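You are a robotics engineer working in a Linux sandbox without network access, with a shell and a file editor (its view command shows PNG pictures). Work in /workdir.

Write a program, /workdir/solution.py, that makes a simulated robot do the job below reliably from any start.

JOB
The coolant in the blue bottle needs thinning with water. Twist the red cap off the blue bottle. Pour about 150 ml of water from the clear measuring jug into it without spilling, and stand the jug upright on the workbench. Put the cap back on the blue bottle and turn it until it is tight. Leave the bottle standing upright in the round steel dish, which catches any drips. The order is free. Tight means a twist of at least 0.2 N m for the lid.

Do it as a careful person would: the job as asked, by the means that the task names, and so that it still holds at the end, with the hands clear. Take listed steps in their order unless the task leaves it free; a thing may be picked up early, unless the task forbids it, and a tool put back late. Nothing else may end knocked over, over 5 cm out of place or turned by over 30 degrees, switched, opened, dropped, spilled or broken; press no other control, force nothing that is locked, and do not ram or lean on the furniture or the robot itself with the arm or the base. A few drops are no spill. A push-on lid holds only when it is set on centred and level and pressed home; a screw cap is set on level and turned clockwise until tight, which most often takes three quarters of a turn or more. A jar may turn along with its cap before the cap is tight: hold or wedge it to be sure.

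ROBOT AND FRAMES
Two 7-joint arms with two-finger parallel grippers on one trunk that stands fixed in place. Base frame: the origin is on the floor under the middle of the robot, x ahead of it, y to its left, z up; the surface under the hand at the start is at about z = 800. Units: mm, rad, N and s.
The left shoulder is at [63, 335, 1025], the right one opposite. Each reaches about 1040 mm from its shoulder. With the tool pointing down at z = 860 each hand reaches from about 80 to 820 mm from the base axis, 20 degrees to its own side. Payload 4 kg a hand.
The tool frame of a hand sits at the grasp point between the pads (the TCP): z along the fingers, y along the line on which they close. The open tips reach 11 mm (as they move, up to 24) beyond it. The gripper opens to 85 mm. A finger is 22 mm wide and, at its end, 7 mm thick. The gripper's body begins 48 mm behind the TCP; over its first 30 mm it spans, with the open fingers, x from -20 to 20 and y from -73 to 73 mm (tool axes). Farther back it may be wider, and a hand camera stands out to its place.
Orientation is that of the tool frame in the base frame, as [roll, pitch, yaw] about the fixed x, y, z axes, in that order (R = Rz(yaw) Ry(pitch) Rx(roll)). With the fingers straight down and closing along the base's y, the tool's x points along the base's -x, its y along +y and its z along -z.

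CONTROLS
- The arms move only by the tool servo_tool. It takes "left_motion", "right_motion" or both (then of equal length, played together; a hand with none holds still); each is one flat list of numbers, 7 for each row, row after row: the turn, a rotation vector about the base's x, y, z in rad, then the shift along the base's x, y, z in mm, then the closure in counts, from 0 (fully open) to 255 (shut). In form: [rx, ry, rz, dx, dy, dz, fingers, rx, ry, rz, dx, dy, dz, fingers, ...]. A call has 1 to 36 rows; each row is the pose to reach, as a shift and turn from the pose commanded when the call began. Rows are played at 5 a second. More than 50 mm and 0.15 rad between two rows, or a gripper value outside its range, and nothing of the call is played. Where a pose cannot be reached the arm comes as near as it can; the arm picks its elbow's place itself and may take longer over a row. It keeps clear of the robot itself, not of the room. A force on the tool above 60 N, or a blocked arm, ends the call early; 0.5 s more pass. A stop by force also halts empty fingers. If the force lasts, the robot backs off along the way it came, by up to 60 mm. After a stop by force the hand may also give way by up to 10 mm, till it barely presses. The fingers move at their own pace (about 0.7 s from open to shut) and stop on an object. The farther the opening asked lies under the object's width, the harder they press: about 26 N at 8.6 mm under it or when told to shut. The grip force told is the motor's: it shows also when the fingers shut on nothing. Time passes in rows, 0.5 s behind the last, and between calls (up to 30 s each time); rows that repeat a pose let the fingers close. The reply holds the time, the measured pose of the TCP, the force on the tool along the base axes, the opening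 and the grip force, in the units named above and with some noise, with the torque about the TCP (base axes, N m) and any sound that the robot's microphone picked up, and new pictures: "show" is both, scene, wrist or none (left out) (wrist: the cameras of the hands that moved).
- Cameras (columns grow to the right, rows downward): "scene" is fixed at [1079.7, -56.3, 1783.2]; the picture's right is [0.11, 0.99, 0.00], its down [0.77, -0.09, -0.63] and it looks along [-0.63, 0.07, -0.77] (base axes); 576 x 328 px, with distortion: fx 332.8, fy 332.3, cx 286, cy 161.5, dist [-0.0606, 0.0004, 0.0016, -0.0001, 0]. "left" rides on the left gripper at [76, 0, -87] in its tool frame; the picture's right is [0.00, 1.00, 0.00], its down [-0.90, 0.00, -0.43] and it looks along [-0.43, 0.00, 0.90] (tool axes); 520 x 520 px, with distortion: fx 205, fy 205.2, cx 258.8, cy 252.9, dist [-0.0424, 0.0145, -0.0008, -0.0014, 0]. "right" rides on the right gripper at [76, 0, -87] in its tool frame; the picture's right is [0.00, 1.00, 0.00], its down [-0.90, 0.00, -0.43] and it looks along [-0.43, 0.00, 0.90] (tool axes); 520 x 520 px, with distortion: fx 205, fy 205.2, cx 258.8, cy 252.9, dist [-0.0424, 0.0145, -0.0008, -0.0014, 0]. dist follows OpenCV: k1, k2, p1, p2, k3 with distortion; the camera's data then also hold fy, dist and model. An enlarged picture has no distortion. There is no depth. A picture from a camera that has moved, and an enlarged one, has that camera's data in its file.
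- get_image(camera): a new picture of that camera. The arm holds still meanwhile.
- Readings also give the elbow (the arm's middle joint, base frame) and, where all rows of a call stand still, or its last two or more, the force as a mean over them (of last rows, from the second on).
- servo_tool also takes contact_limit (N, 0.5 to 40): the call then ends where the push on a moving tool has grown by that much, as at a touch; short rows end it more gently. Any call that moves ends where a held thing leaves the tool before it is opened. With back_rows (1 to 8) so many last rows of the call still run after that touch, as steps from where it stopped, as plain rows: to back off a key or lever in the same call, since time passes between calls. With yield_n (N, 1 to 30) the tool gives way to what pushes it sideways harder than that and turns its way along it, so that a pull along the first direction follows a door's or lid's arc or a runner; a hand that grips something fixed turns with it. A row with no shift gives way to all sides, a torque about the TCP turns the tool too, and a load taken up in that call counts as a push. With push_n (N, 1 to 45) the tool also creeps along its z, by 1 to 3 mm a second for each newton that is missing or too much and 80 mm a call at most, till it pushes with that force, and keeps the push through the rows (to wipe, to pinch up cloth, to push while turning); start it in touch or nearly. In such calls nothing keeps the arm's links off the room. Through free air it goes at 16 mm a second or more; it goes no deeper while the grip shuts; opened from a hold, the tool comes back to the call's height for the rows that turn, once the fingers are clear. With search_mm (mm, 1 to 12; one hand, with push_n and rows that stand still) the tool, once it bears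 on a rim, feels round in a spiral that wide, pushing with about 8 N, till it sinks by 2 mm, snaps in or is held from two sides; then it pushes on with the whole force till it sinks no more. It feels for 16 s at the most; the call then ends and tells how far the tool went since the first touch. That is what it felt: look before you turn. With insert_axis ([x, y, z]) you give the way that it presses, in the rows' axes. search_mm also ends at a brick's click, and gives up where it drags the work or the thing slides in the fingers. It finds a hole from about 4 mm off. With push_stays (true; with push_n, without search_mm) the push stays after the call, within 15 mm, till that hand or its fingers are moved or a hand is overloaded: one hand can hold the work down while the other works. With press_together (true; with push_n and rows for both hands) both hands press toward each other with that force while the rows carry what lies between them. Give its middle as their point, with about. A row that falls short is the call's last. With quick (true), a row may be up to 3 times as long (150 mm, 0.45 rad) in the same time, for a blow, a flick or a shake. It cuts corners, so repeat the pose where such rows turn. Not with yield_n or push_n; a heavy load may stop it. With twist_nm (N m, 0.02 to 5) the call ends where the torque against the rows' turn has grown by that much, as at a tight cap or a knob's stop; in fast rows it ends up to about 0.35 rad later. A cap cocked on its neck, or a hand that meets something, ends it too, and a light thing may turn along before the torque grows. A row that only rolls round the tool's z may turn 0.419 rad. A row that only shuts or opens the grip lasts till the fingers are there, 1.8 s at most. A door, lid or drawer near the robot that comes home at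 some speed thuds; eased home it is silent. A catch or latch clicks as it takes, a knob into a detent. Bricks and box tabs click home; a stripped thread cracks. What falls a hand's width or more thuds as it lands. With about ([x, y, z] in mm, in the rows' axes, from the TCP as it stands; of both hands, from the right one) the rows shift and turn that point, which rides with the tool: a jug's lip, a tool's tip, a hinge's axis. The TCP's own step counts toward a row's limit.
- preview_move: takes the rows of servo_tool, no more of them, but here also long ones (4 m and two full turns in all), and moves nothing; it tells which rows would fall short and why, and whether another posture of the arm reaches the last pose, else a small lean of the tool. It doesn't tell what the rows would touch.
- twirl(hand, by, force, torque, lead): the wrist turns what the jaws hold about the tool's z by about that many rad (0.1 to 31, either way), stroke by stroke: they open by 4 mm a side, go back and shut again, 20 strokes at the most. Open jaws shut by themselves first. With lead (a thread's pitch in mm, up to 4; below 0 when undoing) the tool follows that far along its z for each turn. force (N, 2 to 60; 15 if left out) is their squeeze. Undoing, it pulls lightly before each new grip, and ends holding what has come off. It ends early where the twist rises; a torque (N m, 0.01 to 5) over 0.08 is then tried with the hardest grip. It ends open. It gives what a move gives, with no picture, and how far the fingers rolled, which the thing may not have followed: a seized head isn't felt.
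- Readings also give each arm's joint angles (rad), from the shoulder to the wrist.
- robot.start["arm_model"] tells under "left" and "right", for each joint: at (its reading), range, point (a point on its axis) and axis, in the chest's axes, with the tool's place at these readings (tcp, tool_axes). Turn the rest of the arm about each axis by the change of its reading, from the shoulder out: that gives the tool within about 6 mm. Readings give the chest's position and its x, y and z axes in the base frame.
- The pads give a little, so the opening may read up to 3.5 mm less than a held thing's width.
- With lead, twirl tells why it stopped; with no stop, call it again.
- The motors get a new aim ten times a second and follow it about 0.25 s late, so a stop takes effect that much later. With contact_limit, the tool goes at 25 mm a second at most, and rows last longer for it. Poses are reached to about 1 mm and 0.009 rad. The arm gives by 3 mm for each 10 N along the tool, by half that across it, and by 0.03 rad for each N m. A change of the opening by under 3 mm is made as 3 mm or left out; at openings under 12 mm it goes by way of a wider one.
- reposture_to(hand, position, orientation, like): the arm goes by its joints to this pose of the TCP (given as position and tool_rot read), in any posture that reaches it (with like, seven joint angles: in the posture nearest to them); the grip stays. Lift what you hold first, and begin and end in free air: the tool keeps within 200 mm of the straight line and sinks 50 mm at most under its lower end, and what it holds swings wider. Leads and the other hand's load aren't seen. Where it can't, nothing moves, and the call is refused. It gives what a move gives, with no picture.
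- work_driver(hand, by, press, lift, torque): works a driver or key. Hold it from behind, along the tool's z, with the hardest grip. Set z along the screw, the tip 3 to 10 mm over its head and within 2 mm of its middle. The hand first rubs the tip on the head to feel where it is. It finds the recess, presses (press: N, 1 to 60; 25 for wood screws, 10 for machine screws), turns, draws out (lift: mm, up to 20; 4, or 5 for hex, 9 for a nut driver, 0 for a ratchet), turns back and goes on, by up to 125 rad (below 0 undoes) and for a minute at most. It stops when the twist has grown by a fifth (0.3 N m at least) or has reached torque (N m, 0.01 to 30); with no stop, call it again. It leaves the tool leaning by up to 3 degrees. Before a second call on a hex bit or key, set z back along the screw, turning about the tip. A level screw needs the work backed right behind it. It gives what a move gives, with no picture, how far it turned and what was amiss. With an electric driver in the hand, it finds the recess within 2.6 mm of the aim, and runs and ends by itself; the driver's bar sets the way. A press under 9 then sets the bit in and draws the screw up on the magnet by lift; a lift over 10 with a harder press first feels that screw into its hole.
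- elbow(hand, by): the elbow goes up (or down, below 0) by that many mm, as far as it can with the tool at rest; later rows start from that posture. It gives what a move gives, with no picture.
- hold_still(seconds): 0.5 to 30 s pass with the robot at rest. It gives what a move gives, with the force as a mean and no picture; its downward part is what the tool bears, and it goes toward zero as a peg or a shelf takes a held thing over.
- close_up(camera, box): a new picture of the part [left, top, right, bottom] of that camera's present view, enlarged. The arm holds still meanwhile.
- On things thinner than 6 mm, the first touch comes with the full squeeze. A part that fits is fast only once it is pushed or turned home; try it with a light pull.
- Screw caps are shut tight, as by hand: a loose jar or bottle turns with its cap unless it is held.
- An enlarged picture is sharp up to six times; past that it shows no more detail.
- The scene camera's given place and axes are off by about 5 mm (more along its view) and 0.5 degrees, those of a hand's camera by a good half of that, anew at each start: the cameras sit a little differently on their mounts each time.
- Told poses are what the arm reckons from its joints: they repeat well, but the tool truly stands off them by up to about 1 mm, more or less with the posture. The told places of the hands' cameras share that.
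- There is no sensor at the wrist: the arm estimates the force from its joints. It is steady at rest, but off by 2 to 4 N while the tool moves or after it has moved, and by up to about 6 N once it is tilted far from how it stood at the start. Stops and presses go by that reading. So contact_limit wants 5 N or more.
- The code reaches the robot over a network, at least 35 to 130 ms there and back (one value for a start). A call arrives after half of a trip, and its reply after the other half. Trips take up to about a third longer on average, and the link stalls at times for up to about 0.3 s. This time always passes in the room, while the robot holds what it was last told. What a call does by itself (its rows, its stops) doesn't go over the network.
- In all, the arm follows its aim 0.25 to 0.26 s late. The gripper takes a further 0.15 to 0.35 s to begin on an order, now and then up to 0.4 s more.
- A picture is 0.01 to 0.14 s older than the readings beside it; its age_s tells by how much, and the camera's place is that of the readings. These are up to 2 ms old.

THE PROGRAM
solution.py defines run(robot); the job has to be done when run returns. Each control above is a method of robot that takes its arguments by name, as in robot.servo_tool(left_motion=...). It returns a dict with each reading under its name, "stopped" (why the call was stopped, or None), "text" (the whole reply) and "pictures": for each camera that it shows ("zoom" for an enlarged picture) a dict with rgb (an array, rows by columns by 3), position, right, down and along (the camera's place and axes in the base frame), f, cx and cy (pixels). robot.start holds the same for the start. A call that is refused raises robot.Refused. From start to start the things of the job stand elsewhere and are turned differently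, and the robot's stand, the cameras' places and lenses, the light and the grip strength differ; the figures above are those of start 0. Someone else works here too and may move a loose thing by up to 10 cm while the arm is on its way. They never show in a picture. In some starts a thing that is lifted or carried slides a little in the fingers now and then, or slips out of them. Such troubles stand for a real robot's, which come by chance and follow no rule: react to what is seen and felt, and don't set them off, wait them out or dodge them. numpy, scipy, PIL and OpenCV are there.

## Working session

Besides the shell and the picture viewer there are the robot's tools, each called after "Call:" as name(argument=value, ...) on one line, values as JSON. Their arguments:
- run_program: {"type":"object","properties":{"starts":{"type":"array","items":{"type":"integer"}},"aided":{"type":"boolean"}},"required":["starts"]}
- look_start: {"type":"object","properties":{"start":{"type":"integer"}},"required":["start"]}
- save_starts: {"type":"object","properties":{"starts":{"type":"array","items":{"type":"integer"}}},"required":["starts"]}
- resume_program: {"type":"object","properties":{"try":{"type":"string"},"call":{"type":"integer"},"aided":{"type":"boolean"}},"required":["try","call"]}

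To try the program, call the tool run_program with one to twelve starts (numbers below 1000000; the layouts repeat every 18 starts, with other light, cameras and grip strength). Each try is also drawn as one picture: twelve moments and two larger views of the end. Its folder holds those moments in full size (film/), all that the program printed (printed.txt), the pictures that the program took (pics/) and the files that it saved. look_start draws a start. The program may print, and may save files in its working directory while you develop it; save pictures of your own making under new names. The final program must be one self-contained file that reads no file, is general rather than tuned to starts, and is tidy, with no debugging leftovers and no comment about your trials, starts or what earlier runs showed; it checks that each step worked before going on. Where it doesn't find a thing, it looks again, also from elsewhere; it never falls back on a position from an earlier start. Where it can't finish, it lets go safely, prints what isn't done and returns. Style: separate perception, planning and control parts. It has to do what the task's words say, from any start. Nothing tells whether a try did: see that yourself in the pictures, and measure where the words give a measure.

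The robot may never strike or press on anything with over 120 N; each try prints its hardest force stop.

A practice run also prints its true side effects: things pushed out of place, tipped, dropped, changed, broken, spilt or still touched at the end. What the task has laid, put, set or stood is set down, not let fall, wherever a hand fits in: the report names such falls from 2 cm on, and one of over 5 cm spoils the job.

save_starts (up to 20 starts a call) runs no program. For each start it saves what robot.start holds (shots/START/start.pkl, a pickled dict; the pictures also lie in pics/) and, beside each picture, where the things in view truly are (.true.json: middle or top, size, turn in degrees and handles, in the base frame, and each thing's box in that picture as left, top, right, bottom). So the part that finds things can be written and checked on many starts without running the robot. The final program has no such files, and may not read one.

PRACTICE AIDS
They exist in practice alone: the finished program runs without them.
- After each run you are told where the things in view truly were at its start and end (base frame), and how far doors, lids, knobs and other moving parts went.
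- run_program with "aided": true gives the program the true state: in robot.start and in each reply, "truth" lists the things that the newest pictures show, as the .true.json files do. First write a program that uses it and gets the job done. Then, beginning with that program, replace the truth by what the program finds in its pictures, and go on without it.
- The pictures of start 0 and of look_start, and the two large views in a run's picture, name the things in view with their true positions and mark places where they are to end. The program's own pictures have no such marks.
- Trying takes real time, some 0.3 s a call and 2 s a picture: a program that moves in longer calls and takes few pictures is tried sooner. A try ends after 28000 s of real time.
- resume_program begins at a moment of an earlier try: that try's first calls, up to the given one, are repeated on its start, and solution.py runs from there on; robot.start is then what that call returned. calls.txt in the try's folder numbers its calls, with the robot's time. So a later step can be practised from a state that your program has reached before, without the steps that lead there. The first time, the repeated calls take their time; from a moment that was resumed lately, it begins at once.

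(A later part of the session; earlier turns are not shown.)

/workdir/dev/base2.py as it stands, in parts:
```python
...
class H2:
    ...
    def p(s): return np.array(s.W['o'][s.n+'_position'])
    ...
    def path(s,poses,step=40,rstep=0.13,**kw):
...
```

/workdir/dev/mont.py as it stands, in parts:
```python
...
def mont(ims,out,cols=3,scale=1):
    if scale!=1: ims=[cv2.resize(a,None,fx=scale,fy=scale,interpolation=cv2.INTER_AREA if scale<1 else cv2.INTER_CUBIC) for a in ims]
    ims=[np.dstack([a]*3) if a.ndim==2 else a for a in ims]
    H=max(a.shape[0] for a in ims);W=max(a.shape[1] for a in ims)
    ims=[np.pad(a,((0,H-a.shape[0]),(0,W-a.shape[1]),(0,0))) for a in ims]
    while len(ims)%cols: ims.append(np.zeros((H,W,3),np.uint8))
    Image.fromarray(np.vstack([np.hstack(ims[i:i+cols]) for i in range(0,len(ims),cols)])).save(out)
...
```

```bash
cd /workdir; cat dev/base.py dev/kin.py dev/base2.py dev/mont.py
```

```text
import numpy as np, pickle, math, time
from scipy.spatial.transform import Rotation as Rot
def rpy(v): return Rot.from_euler('xyz', v).as_matrix()
def unit(v):
    v=np.asarray(v,float); return v/np.linalg.norm(v)
def frame(z, x):
    z=unit(z); x=np.asarray(x,float); x=unit(x-z*(x@z)); return np.column_stack([x,np.cross(z,x),z])
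class Hand:
    def __init__(s, robot, name):
        s.r=robot; s.n=name; s.p=np.array(robot.start[name+'_position'],float); s.R=rpy(robot.start[name+'_tool_rot']); s.g=0; s.last=robot.start
    def goto(s,p=None,R=None,g=None,step=45,rstep=0.14,**kw):
        p=s.p if p is None else np.asarray(p,float); R=s.R if R is None else R
        g=s.g if g is None else g
        while True:
            d=p-s.p; w=Rot.from_matrix(R@s.R.T).as_rotvec()
            n=max(1,int(math.ceil(max(np.linalg.norm(d)/step,np.linalg.norm(w)/rstep))))
            m=min(n,36); rows=[]
            for i in range(1,m+1): rows+=list(w*i/n)+list(d*i/n)+[g]
            out=s.r.servo_tool(**{s.n+'_motion':[float(x) for x in rows]},**kw)
            s.last=out; s.g=g
            if out['stopped']:
                print('STOP',out['stopped']); s.p=np.array(out[s.n+'_position']); s.R=rpy(out[s.n+'_tool_rot']); return out
            s.p=s.p+d*m/n; s.R=Rot.from_rotvec(w*m/n).as_matrix()@s.R
            if m==n: break
        e=np.array(out[s.n+'_position'])-s.p
        if np.linalg.norm(e)>3: print('err',s.n,e.round(1),[l for l in out['text'].split(chr(10)) if 'reach' in l])
        return out
CAMP=np.array([76,0,-87.]); CAMA=np.array([-0.4305,0,0.9026])
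def view_pose(campos,target,up):
    # camera 'down' axis roughly along -up
    a=unit(np.asarray(target,float)-campos); d=-np.asarray(up,float); d=unit(d-a*(d@a)); r=np.cross(d,a)
    Ct=np.column_stack([[0,1,0],[-0.9026,0,-0.4305],CAMA])
    R=np.column_stack([r,d,a])@Ct.T
    R=Rot.from_matrix(R).as_matrix()
    return campos-R@CAMP,R
def proj(pic,P):
    P=np.atleast_2d(P)-pic['position']; z=P@pic['along']; x=P@pic['right']/z; y=P@pic['down']/z
    if 'dist' in pic:
        k1,k2,p1,p2,k3=pic['dist']; r2=x*x+y*y; f=1+k1*r2+k2*r2*r2+k3*r2**3
        x,y=x*f+2*p1*x*y+p2*(r2+2*x*x), y*f+p1*(r2+2*y*y)+2*p2*x*y
    return np.column_stack([pic['f']*x+pic['cx'],pic.get('fy',pic['f'])*y+pic['cy']])
def thing(truth,name):
    T=truth['things'] if isinstance(truth,dict) else truth
    for t in T:
        if t['name']==name: return t
def rays(pic,uv):
    uv=np.atleast_2d(np.asarray(uv,float)); x=(uv[:,0]-pic['cx'])/pic['f']; y=(uv[:,1]-pic['cy'])/pic.get('fy',pic['f'])
    if 'dist' in pic:
        k1,k2,p1,p2,k3=pic['dist']; x0,y0=x.copy(),y.copy()
        for _ in range(8):
            r2=x*x+y*y; f=1+k1*r2+k2*r2*r2+k3*r2**3
            x,y=(x0-2*p1*x*y-p2*(r2+2*x*x))/f,(y0-p1*(r2+2*y*y)-2*p2*x*y)/f
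    return x[:,None]*pic['right']+y[:,None]*pic['down']+pic['along']
def onplane(pic,uv,z):
    d=rays(pic,uv); return pic['position']+d*((z-pic['position'][2])/d[:,2])[:,None]
def zoom(robot,cam,pic,c,rad):
    c=np.asarray(c,float); uv=proj(pic,c)[0]; h=rad*pic['f']/((c-pic['position'])@pic['along'])
    box=[int(uv[0]-h),int(uv[1]-h),int(uv[0]+h),int(uv[1]+h)]
    return robot.close_up(camera=cam,box=box)['pictures']['zoom']
def best_q(K,p,R,q0,n=8,seed=0):
    rng=np.random.default_rng(seed); best=None
    for k in range(n):
        qq=np.array(q0,float)
        if k: qq[6]=rng.uniform(-3,3); qq[:6]+=rng.normal(0,0.5,6)*(k>2)
        q,e=K.ik(p,R,qq)
        if e<2:
            P=K.fk(q)[2]
            sc=np.min(np.minimum(q-K.rng[:,0],K.rng[:,1]-q))-0.03*np.abs(q-q0).sum()-max(0,1150-P[3,2])/200
            if best is None or sc>best[0]: best=(sc,q)
    return None if best is None else best[1]
def repost(H,p,R):
    K=Kin(H.r.start,H.n); q=best_q(K,p,R,np.array(H.last[H.n+'_joint angles']))
    o=H.r.reposture_to(hand=H.n,position=[float(x) for x in p],orientation=[float(x) for x in Rot.from_matrix(R).as_euler('xyz')],like=[float(x) for x in q])
    H.p=np.array(p,float); H.R=R; H.last=o
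    print('repost',q.round(2),o[H.n+'_joint angles'],o['stopped'],o['time'])
    return o
class Kin:
    def __init__(s,start,name):
        m=start['arm_model'][name]; s.at=np.array(m['at']); s.rng=np.array(m['range'])
        C=np.array(start['chest axes']).T; c=np.array(start['chest position'])
        s.P=np.array(m['point'])@C.T+c; s.A=np.array(m['axis'])@C.T; s.A/=np.linalg.norm(s.A,axis=1)[:,None]
        s.tcp=C@np.array(m['tcp'])+c; s.R0=Rot.from_matrix(C@np.array(m['tool_axes']).T).as_matrix()
        s.K=np.array([[[0,-a[2],a[1]],[a[2],0,-a[0]],[-a[1],a[0],0]] for a in s.A]); s.K2=s.K@s.K
    def fk(s,q):
        R=np.eye(3); t=np.zeros(3); P=np.empty((7,3)); A=np.empty((7,3)); d=q-s.at
        Ri=np.eye(3)+np.sin(d)[:,None,None]*s.K+(1-np.cos(d))[:,None,None]*s.K2
        for i in range(7):
            P[i]=R@s.P[i]+t; A[i]=R@s.A[i]
            R=R@Ri[i]; t=P[i]-R@s.P[i]
        return R@s.tcp+t,R@s.R0,P,A
    def ik(s,p,R,q0,it=60,margin=0.1,center=0.3):
        q=np.array(q0,float); lo=s.rng[:,0]+margin; hi=s.rng[:,1]-margin; mid=s.rng.mean(1); half=(s.rng[:,1]-s.rng[:,0])/2
        for k in range(it):
            pp,RR,P,A=s.fk(q)
            e=np.r_[(p-pp)/300,Rot.from_matrix(R@RR.T).as_rotvec()]
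            J=np.vstack([np.cross(A,pp-P).T/300,A.T])
            Ji=J.T@np.linalg.inv(J@J.T+1e-3*np.eye(6))
            u=(q-mid)/half
            g=-center*u**5/half*(1 if k<it-8 else 0)
            dq=Ji@e+(np.eye(7)-Ji@J)@g
            m=np.abs(dq).max()
            if m>0.4: dq*=0.4/m
            q=np.clip(q+dq,lo,hi)
        pp,RR,P,A=s.fk(q)
        err=np.linalg.norm(p-pp)+300*np.linalg.norm(Rot.from_matrix(R@RR.T).as_rotvec())
        return q,err
import warnings; warnings.filterwarnings('ignore')
def Rz(a): return Rot.from_rotvec([0,0,np.radians(a)]).as_matrix()
def Ry(a): return Rot.from_rotvec([0,np.radians(a),0]).as_matrix()
def wrap(a): return (a+180)%360-180
def down(a): return frame([0,0,-1],Rz(a)@[1,0,0])
def level(a): return frame(Rz(a)@[1,0,0],[0,0,1])
class H2:
    def __init__(s,robot,name,W):
        s.r=robot; s.n=name; s.W=W; s.g=0 if robot.start[name+'_opening']>80 else 255; s.K=Kin(robot.start,name) if 'arm_model' in robot.start else None
    @property
    def p(s): return np.array(s.W['o'][s.n+'_position'])
    @property
    def R(s): return rpy(s.W['o'][s.n+'_tool_rot'])
    @property
    def q(s): return np.array(s.W['o'][s.n+'_joint angles'])
    def rd(s,k): return s.W['o'].get(s.n+'_'+k)
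    def note(s,o,tag=''):
        s.W['o']=o
        for t in o.get('truth') or []: s.W[t['name']]=t
        if o['stopped']: print('   STOP',s.n,tag,o['stopped'])
        ex=[l for l in o['text'].split('\n') if not l.startswith(('left_','right_','chest','time','truth')) and 'joints allow' not in l]
        if ex: print('   TEXT',[e[:260] for e in ex])
        return o
    def path(s,poses,step=40,rstep=0.13,**kw):
        P=[(s.p,s.R)]
        for p,R in poses:
            p0,R0=P[-1]; d=np.asarray(p,float)-p0; w=Rot.from_matrix(R@R0.T).as_rotvec()
            n=max(1,int(math.ceil(max(np.linalg.norm(d)/step,np.linalg.norm(w)/rstep))))
            P+=[(p0+d*i/n,Rot.from_rotvec(w*i/n).as_matrix()@R0) for i in range(1,n+1)]
        P=P[1:]
        while P:
            p0,R0=s.p,s.R; m=0; rows=[]
            for p,R in P[:36]:
                w=Rot.from_matrix(R@R0.T).as_rotvec()
                if np.linalg.norm(w)>2.9: break
                rows+=list(w)+list(p-p0)+[s.g]; m+=1
            last=P[m-1]; P=P[m:]
            o=s.note(s.r.servo_tool(**{s.n+'_motion':[float(x) for x in rows]},**kw))
            if o['stopped']: return o
            if np.linalg.norm(s.p-last[0])>10: raise RuntimeError(f'short {s.n} {s.p} {last[0]} {s.q}')
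        return o
    def go(s,p=None,R=None,**kw): return s.path([(s.p if p is None else p,s.R if R is None else R)],**kw)
    def grip(s,g,**kw):
        s.g=g; return s.note(s.r.servo_tool(**{s.n+'_motion':[0,0,0,0,0,0,g]*2},**kw))
    def radial(s,p):
        d=np.asarray(p)[:2]-[63,335 if s.n=='left' else -335]; return np.degrees(np.arctan2(d[1],d[0]))
    def heading(s):
        x=s.R[:,0]; return np.degrees(np.arctan2(x[1],x[0]))
    def over(s,p,a,**kw):
        a0=s.radial(s.p)+wrap(s.heading()-s.radial(s.p)); a1=s.radial(p)+wrap(a-s.radial(p)); n=int(abs(a1-a0)/7)+1; p0=s.p
        return s.path([(p0+(np.asarray(p)-p0)*k/n,down(a0+(a1-a0)*k/n)) for k in range(1,n+1)],**kw)
    def rep(s,p,R,like):
        q,e=s.K.ik(np.asarray(p,float),R,like); print('rep',q.round(2),e)
        return s.note(s.r.reposture_to(hand=s.n,position=[float(x) for x in p],orientation=[float(x) for x in Rot.from_matrix(R).as_euler('xyz')],like=[float(x) for x in q]))
import sys,pickle,numpy as np,cv2
from PIL import Image
def mont(ims,out,cols=3,scale=1):
    if scale!=1: ims=[cv2.resize(a,None,fx=scale,fy=scale,interpolation=cv2.INTER_AREA if scale<1 else cv2.INTER_CUBIC) for a in ims]
    ims=[np.dstack([a]*3) if a.ndim==2 else a for a in ims]
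    H=max(a.shape[0] for a in ims);W=max(a.shape[1] for a in ims)
    ims=[np.pad(a,((0,H-a.shape[0]),(0,W-a.shape[1]),(0,0))) for a in ims]
    while len(ims)%cols: ims.append(np.zeros((H,W,3),np.uint8))
    Image.fromarray(np.vstack([np.hstack(ims[i:i+cols]) for i in range(0,len(ims),cols)])).save(out)
if __name__=='__main__':
    Z=pickle.load(open(sys.argv[1],'rb'))
    idx=eval(sys.argv[2]) if len(sys.argv)>2 else range(len(Z))
    mont([Z[i]['rgb'] for i in idx],'/workdir/v/a.png',int(sys.argv[3]) if len(sys.argv)>3 else 3,float(sys.argv[4]) if len(sys.argv)>4 else 1)
```

```bash
cd /workdir; cat dev/exp1.py dev/exp2.py dev/exp5.py dev/exp6.py
```

```text
def run(robot):
    s=robot.start; W={'o':s}
    for t in s['truth']: W[t['name']]=t
    R=H2(robot,'right',W); L=H2(robot,'left',W)
    pics=[]
    def show(tag,names=('coolant bottle','lid')):
        o=R.note(robot.get_image(camera='scene')) if False else R.note(robot.servo_tool(right_motion=[0,0,0,0,0,0,R.g],show='both'))
        print(tag,'t',o['time'],'L',L.p,L.rd('opening'),L.rd('contact_force'),'R',R.p,R.rd('opening'),R.rd('contact_force'),R.rd('torque'))
        for n in names: print('     ',n,{k:v for k,v in W[n].items() if k in('centre','yaw','tilt','foot_top_z')})
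    def lz(c,rad):
        pic=robot.get_image(camera='left')['pictures']['left']; pics.append(pic); pics.append(zoom(robot,'left',pic,c,rad))
        pickle.dump(pics,open('zooms.pkl','wb'))
    edge=W['workbench']['top'][0]-407.5
    B=np.array([max(edge+130,490),10.]); A=-95
    L.over([420,330,1200],L.radial([420,330]))
    b=np.array(W['coolant bottle']['centre'][:2]); d=wrap(2*(A-W['coolant bottle']['yaw']))/2
    a=R.radial(b)-d/2
    R.over([*b,1150],a); R.go([*b,1028]); R.grip(255); show('cap gripped')
    R.go([*b,1036],step=4); show('lifted')
    R.over([*B,1036],a+d,step=15); show('moved')
    R.go([*B,1026],step=3,contact_limit=6); show('down')
    R.grip(60); R.go([*B,1100])
    z=Rz(A)@[1,0,0]; g=np.r_[B,922]-z*32
    L.rep(g-z*100+[0,0,150],level(A),[-0.6,1.3,-1.0,1.6,-0.3,1.3,1.9]); L.go(g-z*100); print(L.q,L.rd('elbow'))
    lz(np.r_[B,960],100)
    L.go(g,step=15,contact_limit=8); L.grip(255); show('bottle held'); print(L.q,L.rd('elbow'))
    lz(np.r_[B,1020],30)
    R.over([*B,1100],R.radial(B)); R.go([*B,1028],step=15)
    o=R.note(robot.twirl(hand='right',by=-12,force=26,lead=-3)); R.g=255; show('twirled'); print(o['text'][-700:])
    R.go(R.p+[0,0,25],step=5); show('cap up'); lz(np.r_[B,1025],30)
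    pickle.dump({k:v for k,v in W.items() if k!='o'},open('W.pkl','wb'))
    pic=robot.get_image(camera='right')['pictures']['right']; pics.append(pic); pics.append(zoom(robot,'right',pic,np.r_[B,1030],40))
    pickle.dump(pics,open('zooms.pkl','wb'))
def run(robot):
    s=robot.start; W={'o':s}
    print(list(s.keys()))
    for t in s['truth']: W[t['name']]=t
    R=H2(robot,'right',W); L=H2(robot,'left',W)
    pics=[]
    def show(tag,names=('coolant bottle','lid')):
        o=R.note(robot.servo_tool(right_motion=[0,0,0,0,0,0,R.g],show='both'))
        print(tag,'t',o['time'],'L',L.p,L.rd('opening'),L.rd('contact_force'),'R',R.p,R.rd('opening'),R.rd('contact_force'))
        for n in names: print('     ',n,[v for k,v in W[n].items() if k in('centre','yaw','tilt','foot_top_z')])
    B=np.array([556,9.]); C=np.array([640,-130.])
    R.over([*C,1062],R.radial(C)+90); R.go([*C,845]); R.go([*C,815],step=3,contact_limit=6); show('cap down',['lid'])
    R.grip(60); R.go([*C,1100]); show('cap left',['lid','measuring jug'])
    J=W['measuring jug']; RJ=Rz(J['yaw']+180); o=np.r_[J['centre'][:2],800]+RJ@[14,0,0]
    G=np.array([-77,0,122.]); RG=frame([0,0,-1],[0,-1,0])
    p=o+RJ@G; a=J['yaw']+180-90
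    print('q7 ~',wrap(a-R.radial(p)))
    R.over(p+[0,0,150],a); R.grip(50); R.go(p,step=15,contact_limit=8); R.grip(255); show('jug gripped',['measuring jug'])
    L.go(L.p+[0,0,8],step=4)
    R.go(p+[0,0,30],step=6); show('jug lifted',['measuring jug','coolant bottle'])
    for cam in ['right']:
        pics.append(robot.get_image(camera=cam)['pictures'][cam])
    LIP=np.array([72.5,0,144.5])
    def pose(lip,yaw,th):
        RJ=Rz(yaw)@Ry(th); return np.asarray(lip)+RJ@(G-LIP),RJ@RG
    lip0=o+RJ@LIP+[0,0,110]; y0=J['yaw']+180
    R.go(*pose(lip0,y0,0))
    lip1=np.array([B[0]+10,B[1]-200,1075]); y1=y0+wrap(180-y0)
    R.path([pose(lip0+(lip1-lip0)*k,y0+(y1-y0)*k,35*k) for k in np.linspace(0.1,1,10)],step=20)
    R.go(*pose([B[0]+10,B[1],1060],y1,45),step=20); show('staged',['measuring jug','coolant bottle']); print(R.q,R.rd('elbow'))
    def lz(c,rad):
        pic=robot.get_image(camera='left')['pictures']['left']; pics.append(pic); pics.append(zoom(robot,'left',pic,c,rad))
    lz(np.r_[B,1035],35)
    R.go(*pose([B[0]+5,B[1],1035],y1,50),step=5); show('at mouth',['measuring jug'])
    lz(np.r_[B,1030],35)
    pics.append(robot.get_image(camera='right')['pictures']['right'])
    pic=robot.get_image(camera='scene')['pictures']['scene']; pics.append(pic); pics.append(zoom(robot,'scene',pic,np.r_[B,1030],120))
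    pickle.dump(pics,open('zooms.pkl','wb'))
def run(robot):
    s=robot.start; W={'o':s}
    for t in s['truth']: W[t['name']]=t
    R=H2(robot,'right',W); L=H2(robot,'left',W)
    pics=[]
    B=np.array([556,9.]); G=np.array([-77,0,122.]); RG=frame([0,0,-1],[0,-1,0]); LIP=np.array([72.5,0,144.5])
    def pose(lip,yaw,th):
        RJ=Rz(yaw)@Ry(th); return np.asarray(lip)+RJ@(G-LIP),RJ@RG
    def weigh(t=2):
        o=R.note(robot.hold_still(seconds=t)); return o['left_mean force'],o['left_position'],o['left_joint angles'][:4]
    print(weigh())
    for th in (46,47,48,49,50):
        R.go(*pose([559,9,1060],180,th)); print(th,weigh())
    for z in (1050,1046,1044,1042,1040,1038,1036):
        R.go(*pose([559,9,z],180,50)); print(z,weigh(),R.p)
    for z in (1044,1044.5):
        R.go(*pose([559,9,z],180,50)); print(z,weigh(),R.p)
    pic=robot.get_image(camera='left')['pictures']['left']
    for a,b in ((50,55),(55,58),(58,61),(61,64)):
        o=R.path([pose([559,9,1044],180,t) for t in np.linspace(a,b,8)[1:]]); print(b,o['left_contact_force'])
        pics.append(zoom(robot,'left',pic,np.r_[B,1030],35))
    for k in range(8):
        print(weigh(1)[0],end='')
    R.path([pose([559,9,1044],180,t) for t in np.arange(60,45,-3)]); print(weigh(3))
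    pickle.dump(pics,open('zooms.pkl','wb'))
def run(robot):
    s=robot.start; W={'o':s}
    R=H2(robot,'right',W); L=H2(robot,'left',W)
    pics=[]
    def show(tag,names=('coolant bottle','lid')):
        o=R.note(robot.servo_tool(right_motion=[0,0,0,0,0,0,R.g],show='scene'))
        print(tag,'t',o['time'],'L',L.p,L.rd('contact_force'),'R',R.p,R.rd('opening'),R.rd('contact_force'),R.rd('torque'))
        for n in names: print('     ',n,[v for k,v in W[n].items() if k in('centre','yaw','tilt','foot_top_z')])
    B=np.array([556,9.]); G=np.array([-77,0,122.]); RG=frame([0,0,-1],[0,-1,0]); LIP=np.array([72.5,0,144.5])
    def pose(lip,yaw,th):
        RJ=Rz(yaw)@Ry(th); return np.asarray(lip)+RJ@(G-LIP),RJ@RG
    print(robot.preview_move(right_motion=[0,0,0,400,0,0,255]))
    R.go(*pose([580,9,1065],180,45)); R.go(*pose([580,-190,1065],180,45))
    L.go(L.p-[0,0,10],step=3,contact_limit=6)
    o=np.array([475,-314,800.]); lip0=o+Rz(240)@LIP
    R.path([pose(np.array([580,-190,1065])*(1-k)+(lip0+[0,0,110])*k,180+60*k,45*(1-k)) for k in np.linspace(0.1,1,10)],step=20)
    R.go(*pose(lip0+[0,0,15],240,0)); R.go(*pose(lip0-[0,0,8],240,0),step=3,contact_limit=6); show('jug down',['measuring jug'])
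    R.grip(50); R.go(R.p+[0,0,170],show='wrist')
    pic=W['o']['pictures']['right']; pics.append(pic); pics.append(zoom(robot,'right',pic,o+[0,0,100],110))
    C=np.array([640,-130.]); R.over([*C,1100],R.radial(C)+90); R.go([*C,900],show='wrist'); pics.append(W['o']['pictures']['right'])
    R.go([*C,824.5],step=15,contact_limit=8); R.grip(255); R.go([*C,1062]); R.over([*B,1062],R.radial(B)+100); show('cap above')
    R.go([*B,1020],step=3,contact_limit=6); show('cap on')
    o=R.note(robot.twirl(hand='right',by=14,force=20,lead=3,torque=0.5)); show('twirled')
    R.g=0; R.go(R.p+[0,0,100]); show('away')
    D=np.array([775,-120.]); R.over([600,-330,1150],0,show='wrist'); pic=W['o']['pictures']['right']; pics.append(pic); pics.append(zoom(robot,'right',pic,[*D,830],100))
    A=-50; g=lambda b,a,z: (np.r_[b,z]-Rz(a)@[32,0,0],level(a))
    L.go(L.p+[0,0,62],step=10); L.go(*g(D,A,984),step=20); print(L.q,L.rd('elbow')); L.go(*g(D,A,915),step=4,contact_limit=6); show('in dish')
    L.grip(0); L.go(L.p-L.R[:,2]*90,show='wrist'); pic=W['o']['pictures']['left']; pics.append(pic); pics.append(zoom(robot,'left',pic,[*D,830],100)); L.go(L.p+[0,0,150]); show('end')
    pickle.dump(pics,open('zooms.pkl','wb'))
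```

View /workdir/v/a.png

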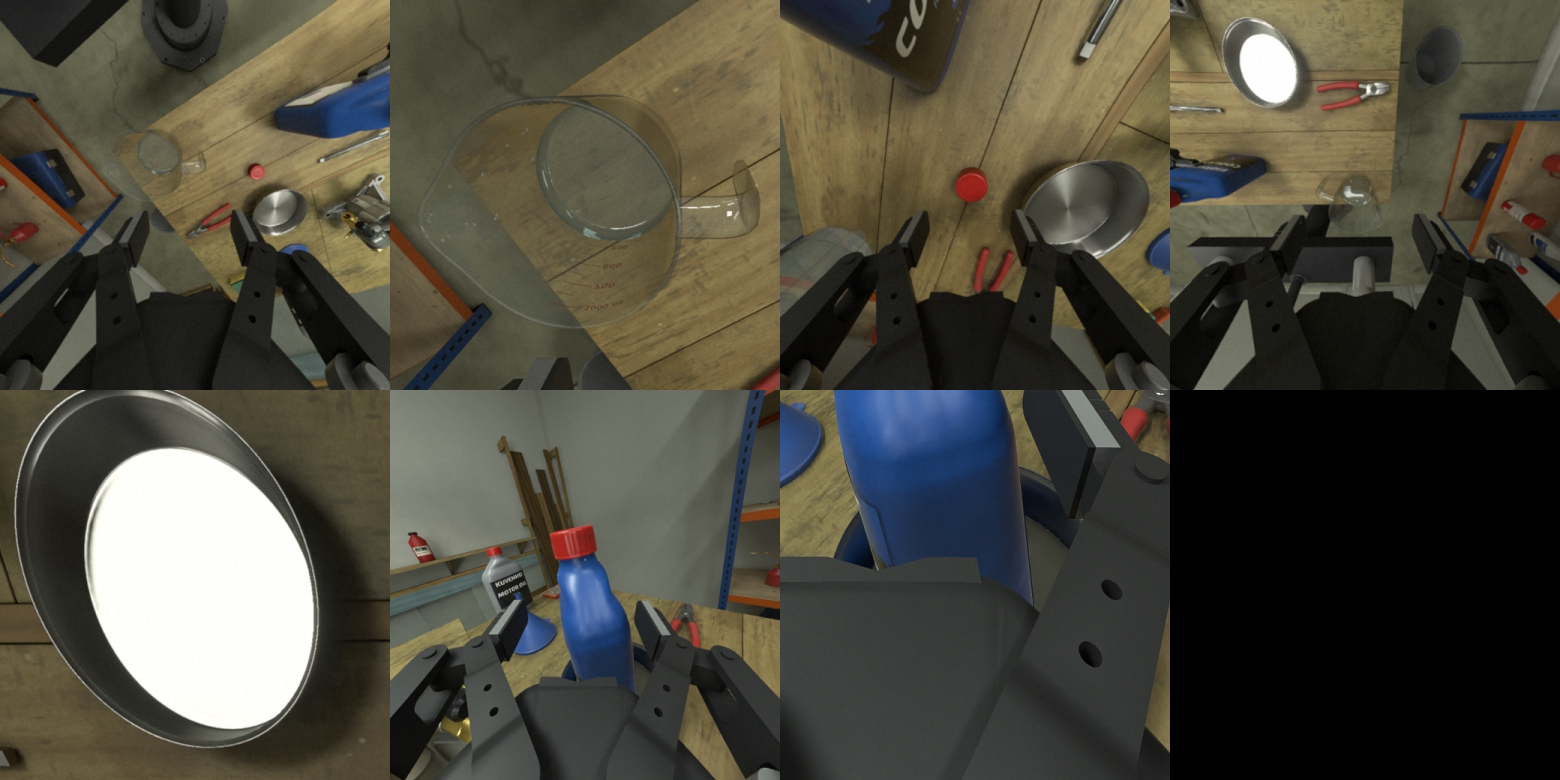

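View /workdir/start0/pics/000_scene.png

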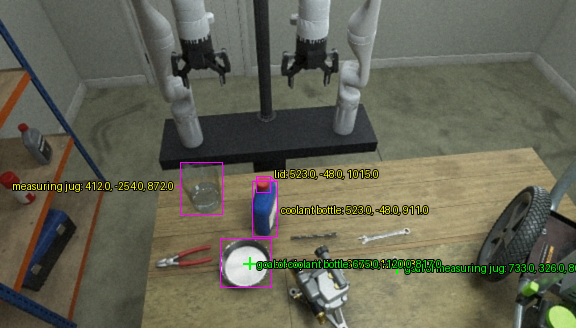

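```bash
cd /workdir; python3 - <<'E'
import pickle,sys
sys.path.insert(0,'dev')
from mont import mont
ims=[]
for s in (0,4,7,11):
    d=pickle.load(open(f'shots/{s}/start.pkl','rb'))
    ims+=[d['pictures']['right']['rgb'],d['pictures']['left']['rgb']]
print({k:(v if k!='rgb' else v.shape) for k,v in d['pictures']['right'].items()})
mont(ims,'v/a.png',4,0.8)
Z=pickle.load(open('runs/009_start24/zooms.pkl','rb'));print(len(Z))
Z2=pickle.load(open('runs/012_start24/zooms.pkl','rb'));print(len(Z2))
mont([z['rgb'] for z in Z[:6]]+[z['rgb'] for z in Z2[1:3]],'v/b.png',4,0.8)
E
```

```text
{'position': array([ 269.2, -149.5, 1320.2]), 'right': array([ 3.e-04,  1.e+00, -1.e-04]), 'down': array([ 9.036e-01, -1.000e-04,  4.284e-01]), 'along': array([ 4.284e-01, -3.000e-04, -9.036e-01]), 'f': 205.0, 'cx': 258.8, 'cy': 252.9, 'fy': 205.2, 'dist': array([-0.0424,  0.0145, -0.0008, -0.0014,  0.    ]), 'model': 'radial', 'age_s': 0.057, 'rgb': (520, 520, 3)}
8
4
```

View /workdir/v/a.png

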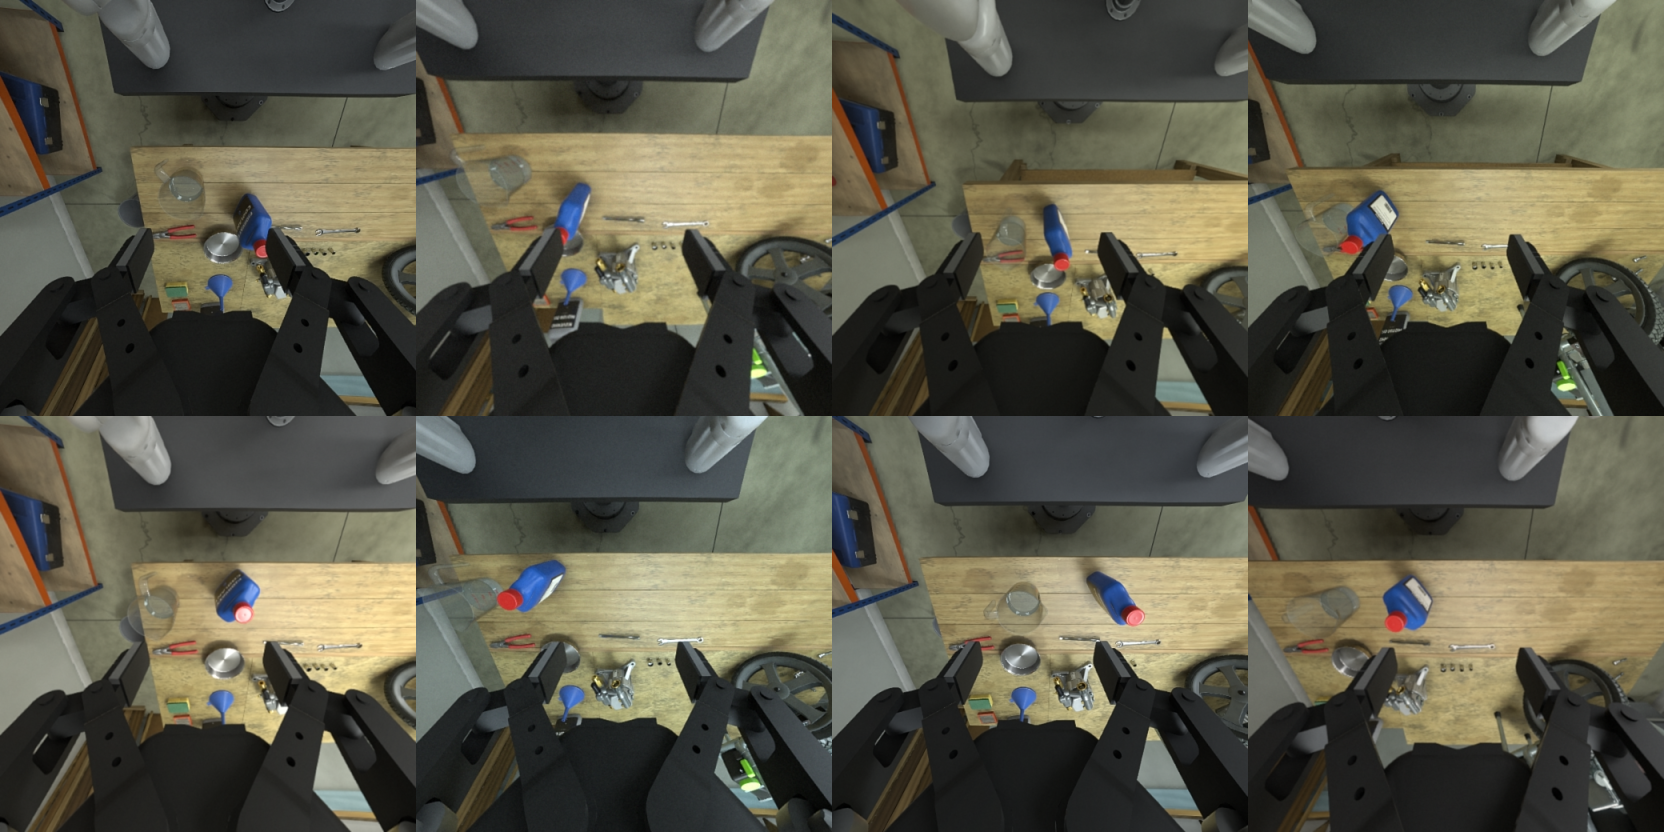

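View /workdir/v/b.png

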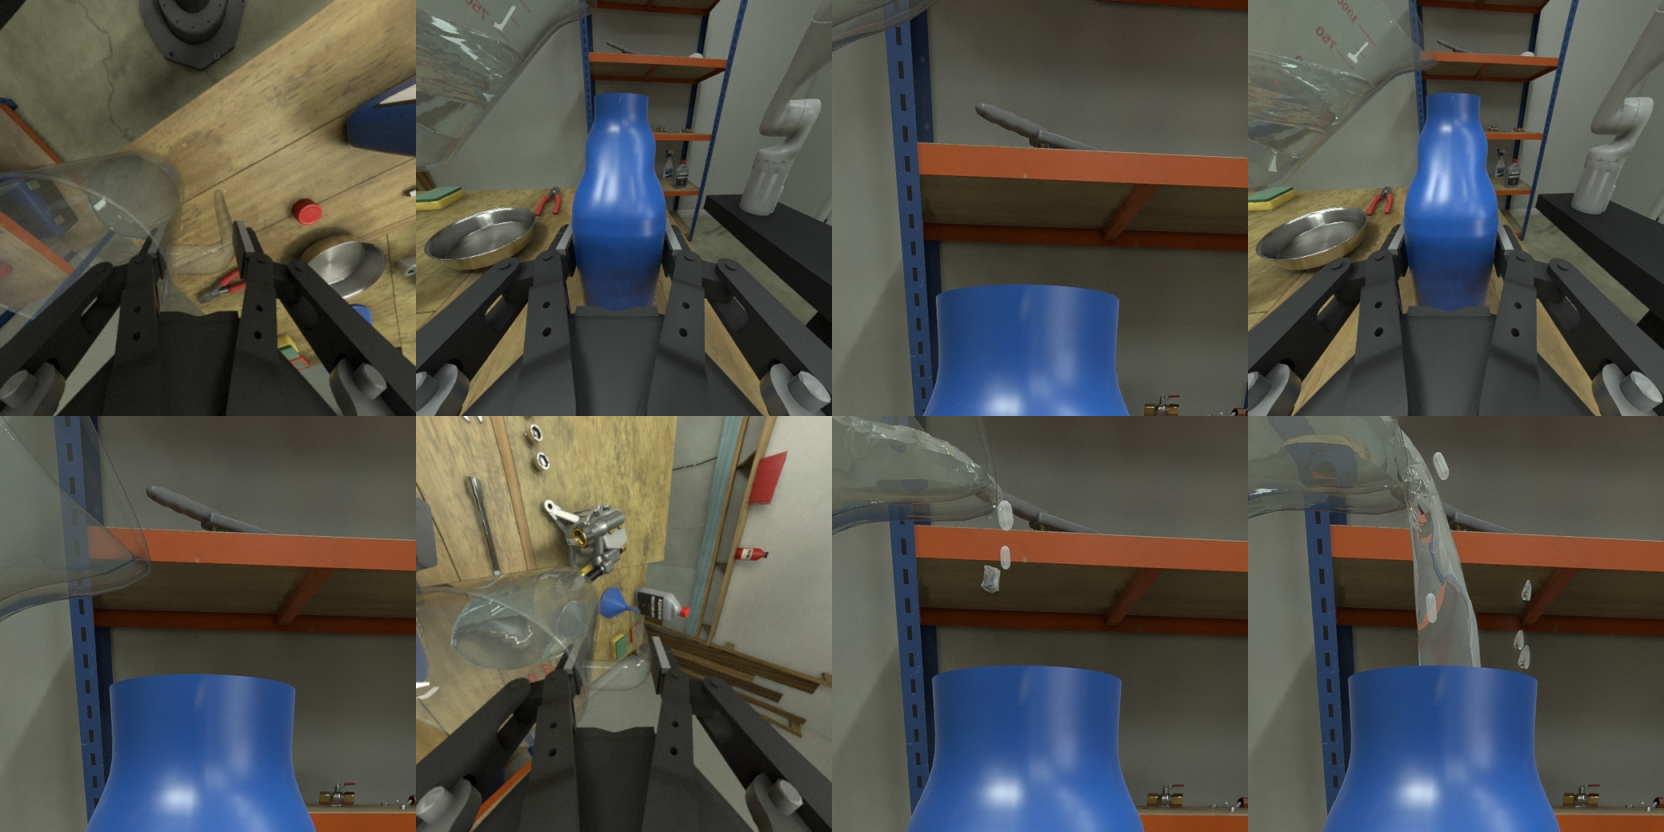

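```bash
cd /workdir; python3 - <<'E'
import pickle,sys
sys.path.insert(0,'dev')
from mont import mont
ims=[]
for s in range(18,30):
    d=pickle.load(open(f'runs/005_start{s}/data.pkl','rb'))
    ims.append(d['pics'][1+2*(s%2)]['rgb'])
print(d.keys()); print([ (p['position'],p['along'],p['f']) for p in d['pics']])
print(d['truth'])
mont(ims,'v/a.png',4,0.85)
E
cat dev/t8.py
```

```text
dict_keys(['pics', 'truth', 'start'])
[(array([ 282.4, -218. , 1201.1]), array([ 0.4276,  0.0023, -0.904 ]), 205.0), (array([ 282.5, -217.9, 1200.8]), array([ 0.4282,  0.0018, -0.9037]), 682.6), (array([ 413.1, -209.3, 1201. ]), array([ 0.4257,  0.0011, -0.9049]), 205.0), (array([ 413. , -209.2, 1200.6]), array([ 0.4273,  0.0012, -0.9041]), 555.7)]
[{'name': 'coolant bottle', 'centre': [412.0, 47.0, 911.0], 'size': [117.0, 58.0, 223.0], 'yaw': 35.0, 'tilt': 0, 'foot_top_z': [800.0, 1023.0]}, {'name': 'measuring jug', 'centre': [440.0, -214.0, 872.0], 'size': [173.0, 120.0, 145.0], 'yaw': -84.0, 'tilt': 0, 'foot_top_z': [800.0, 945.0], 'handles': [[448.0, -294.0, 880.0]]}, {'name': 'workbench', 'top': [733.0, 226.0, 800.0], 'size': [1473.0, 815.0], 'yaw': -90.0}, {'name': 'steel parts dish', 'centre': [675.0, -220.0, 821.0], 'size': [150.0, 146.0, 42.0], 'yaw': -90.0, 'tilt': 0, 'foot_top_z': [800.0, 842.0]}, {'name': 'lid', 'centre': [412.0, 47.0, 1015.0], 'size': [40.0, 40.0, 22.0], 'yaw': 35.0, 'tilt': 0, 'foot_top_z': [1004.0, 1026.0]}, {'name': 'new pump inlet nut', 'centre': [711.0, -7.0, 937.0], 'handles': [[711.0, -7.0, 937.0]], 'moves': 'turns', 'axis': [0.94, 0.34, 0.0], 'pivot': [712.0, -7.0, 937.0], 'now': -0.0, 'shut_open': [0.0, 360.0]}, {'name': 'pliers', 'centre': [622.0, -412.0, 808.0], 'size': [173.0, 40.0, 16.0], 'yaw': -82.0, 'tilt': 1, 'foot_top_z': [798.0, 817.0], 'handles':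 [[624.0, -371.0, 807.0]]}, {'name': 'extension bar', 'centre': [602.0, 0.0, 807.0], 'size': [18.0, 17.0, 150.0], 'yaw': 2.0, 'tilt': 91, 'foot_top_z': [795.0, 820.0]}, {'name': 'new pump soap barb', 'centre': [803.0, -85.0, 880.0], 'moves': 'slides', 'axis': [0.34, -0.94, 0.0], 'now': 0.0, 'shut_open': [0.0, 0.0]}, {'name': 'new pump', 'centre': [800.0, 0.0, 876.0], 'size': [173.0, 212.0, 153.0], 'yaw': 110.0, 'tilt': 180, 'foot_top_z': [800.0, 952.0]}]
exec(open('dev/base.py').read())
import cv2,sys
sys.path.insert(0,'dev'); from mont import mont
Z=pickle.load(open(sys.argv[1],'rb')); ims=[]
for i in eval(sys.argv[2]):
    z=Z[i]; s=1.5
    im=cv2.resize(np.clip(z['rgb']*1.4,0,255).astype(np.uint8),None,fx=s,fy=s,interpolation=cv2.INTER_CUBIC)
    a=np.linspace(0,6.283,40)
    for h,c in ((1022,(255,255,0)),(1035,(0,255,0))):
        for u,v in proj(z,np.c_[558+17*np.cos(a),9+17*np.sin(a),a*0+h]): cv2.circle(im,(int((u+.5)*s),int((v+.5)*s)),1,c,-1)
    ims.append(im[:620])
mont(ims,'v/a.png',2)
```

View /workdir/v/a.png

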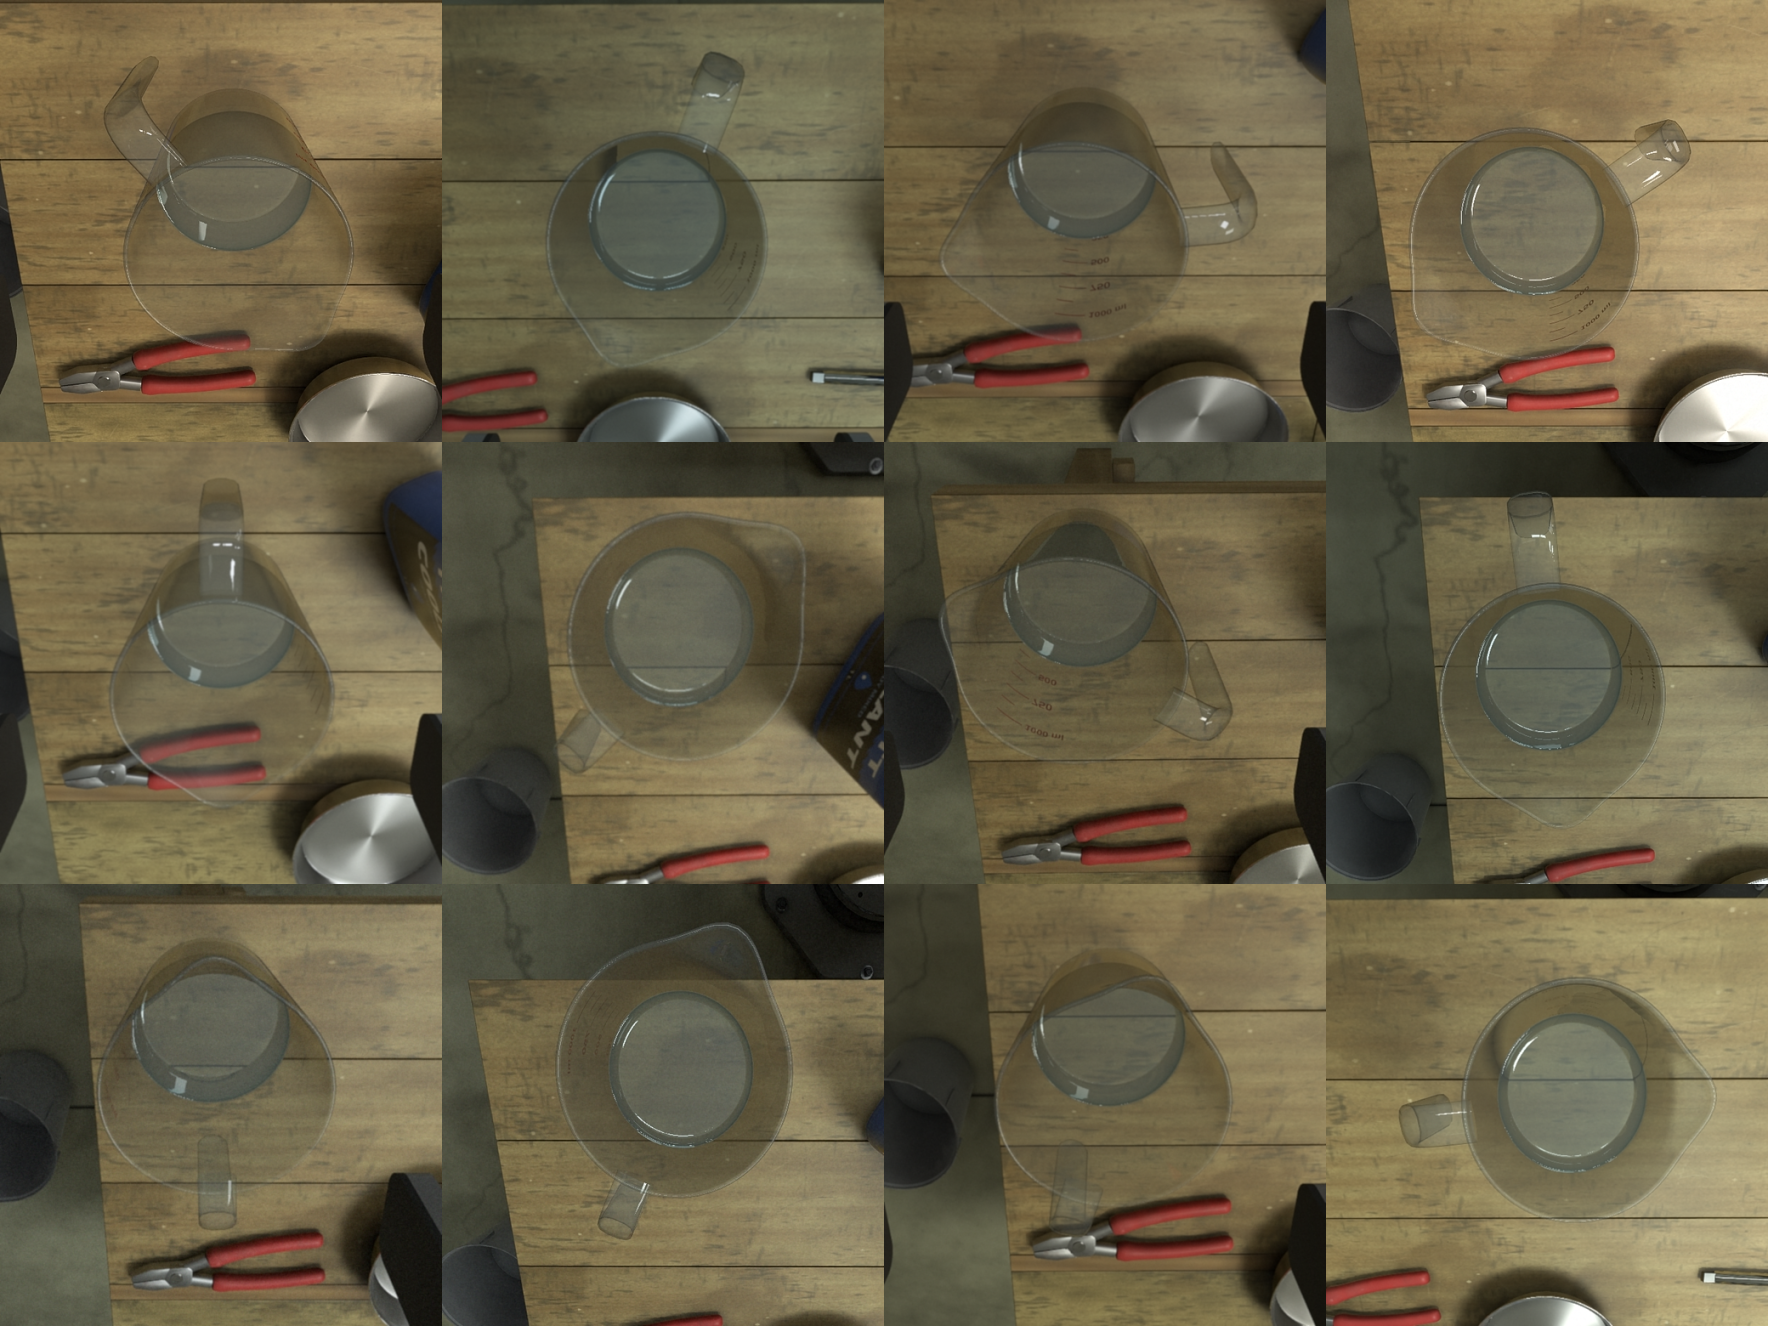

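```bash
cd /workdir; python3 - <<'E'
import pickle,sys,cv2,numpy as np
sys.path.insert(0,'dev')
from mont import mont
ims=[]
for s in range(18,30):
    d=pickle.load(open(f'runs/005_start{s}/data.pkl','rb'))
    a=cv2.GaussianBlur(d['pics'][1+2*(s%2)]['rgb'].astype(np.float32),(0,0),1.0)
    y=(a[...,0]+a[...,1])/2
    r=(a[...,2]+2)/(y+2)
    k=np.percentile(r,25); 
    h=(r-k)/(1-k)
    print(s,k,np.percentile(y,60))
    ims.append(np.clip(40+h*220,0,255).astype(np.uint8))
mont(ims,'v/a.png',4,0.85)
E
```

```text
18 0.5809418 115.77985
19 0.7027264 101.59192
20 0.6332338 102.20828
21 0.6209141 129.74472
22 0.6507449 114.23411
23 0.6621438 96.059364
24 0.6209969 91.876816
25 0.70523995 100.58412
26 0.6888572 105.68342
27 0.67333335 102.46223
28 0.64153415 104.20331
29 0.64682305 135.282
```

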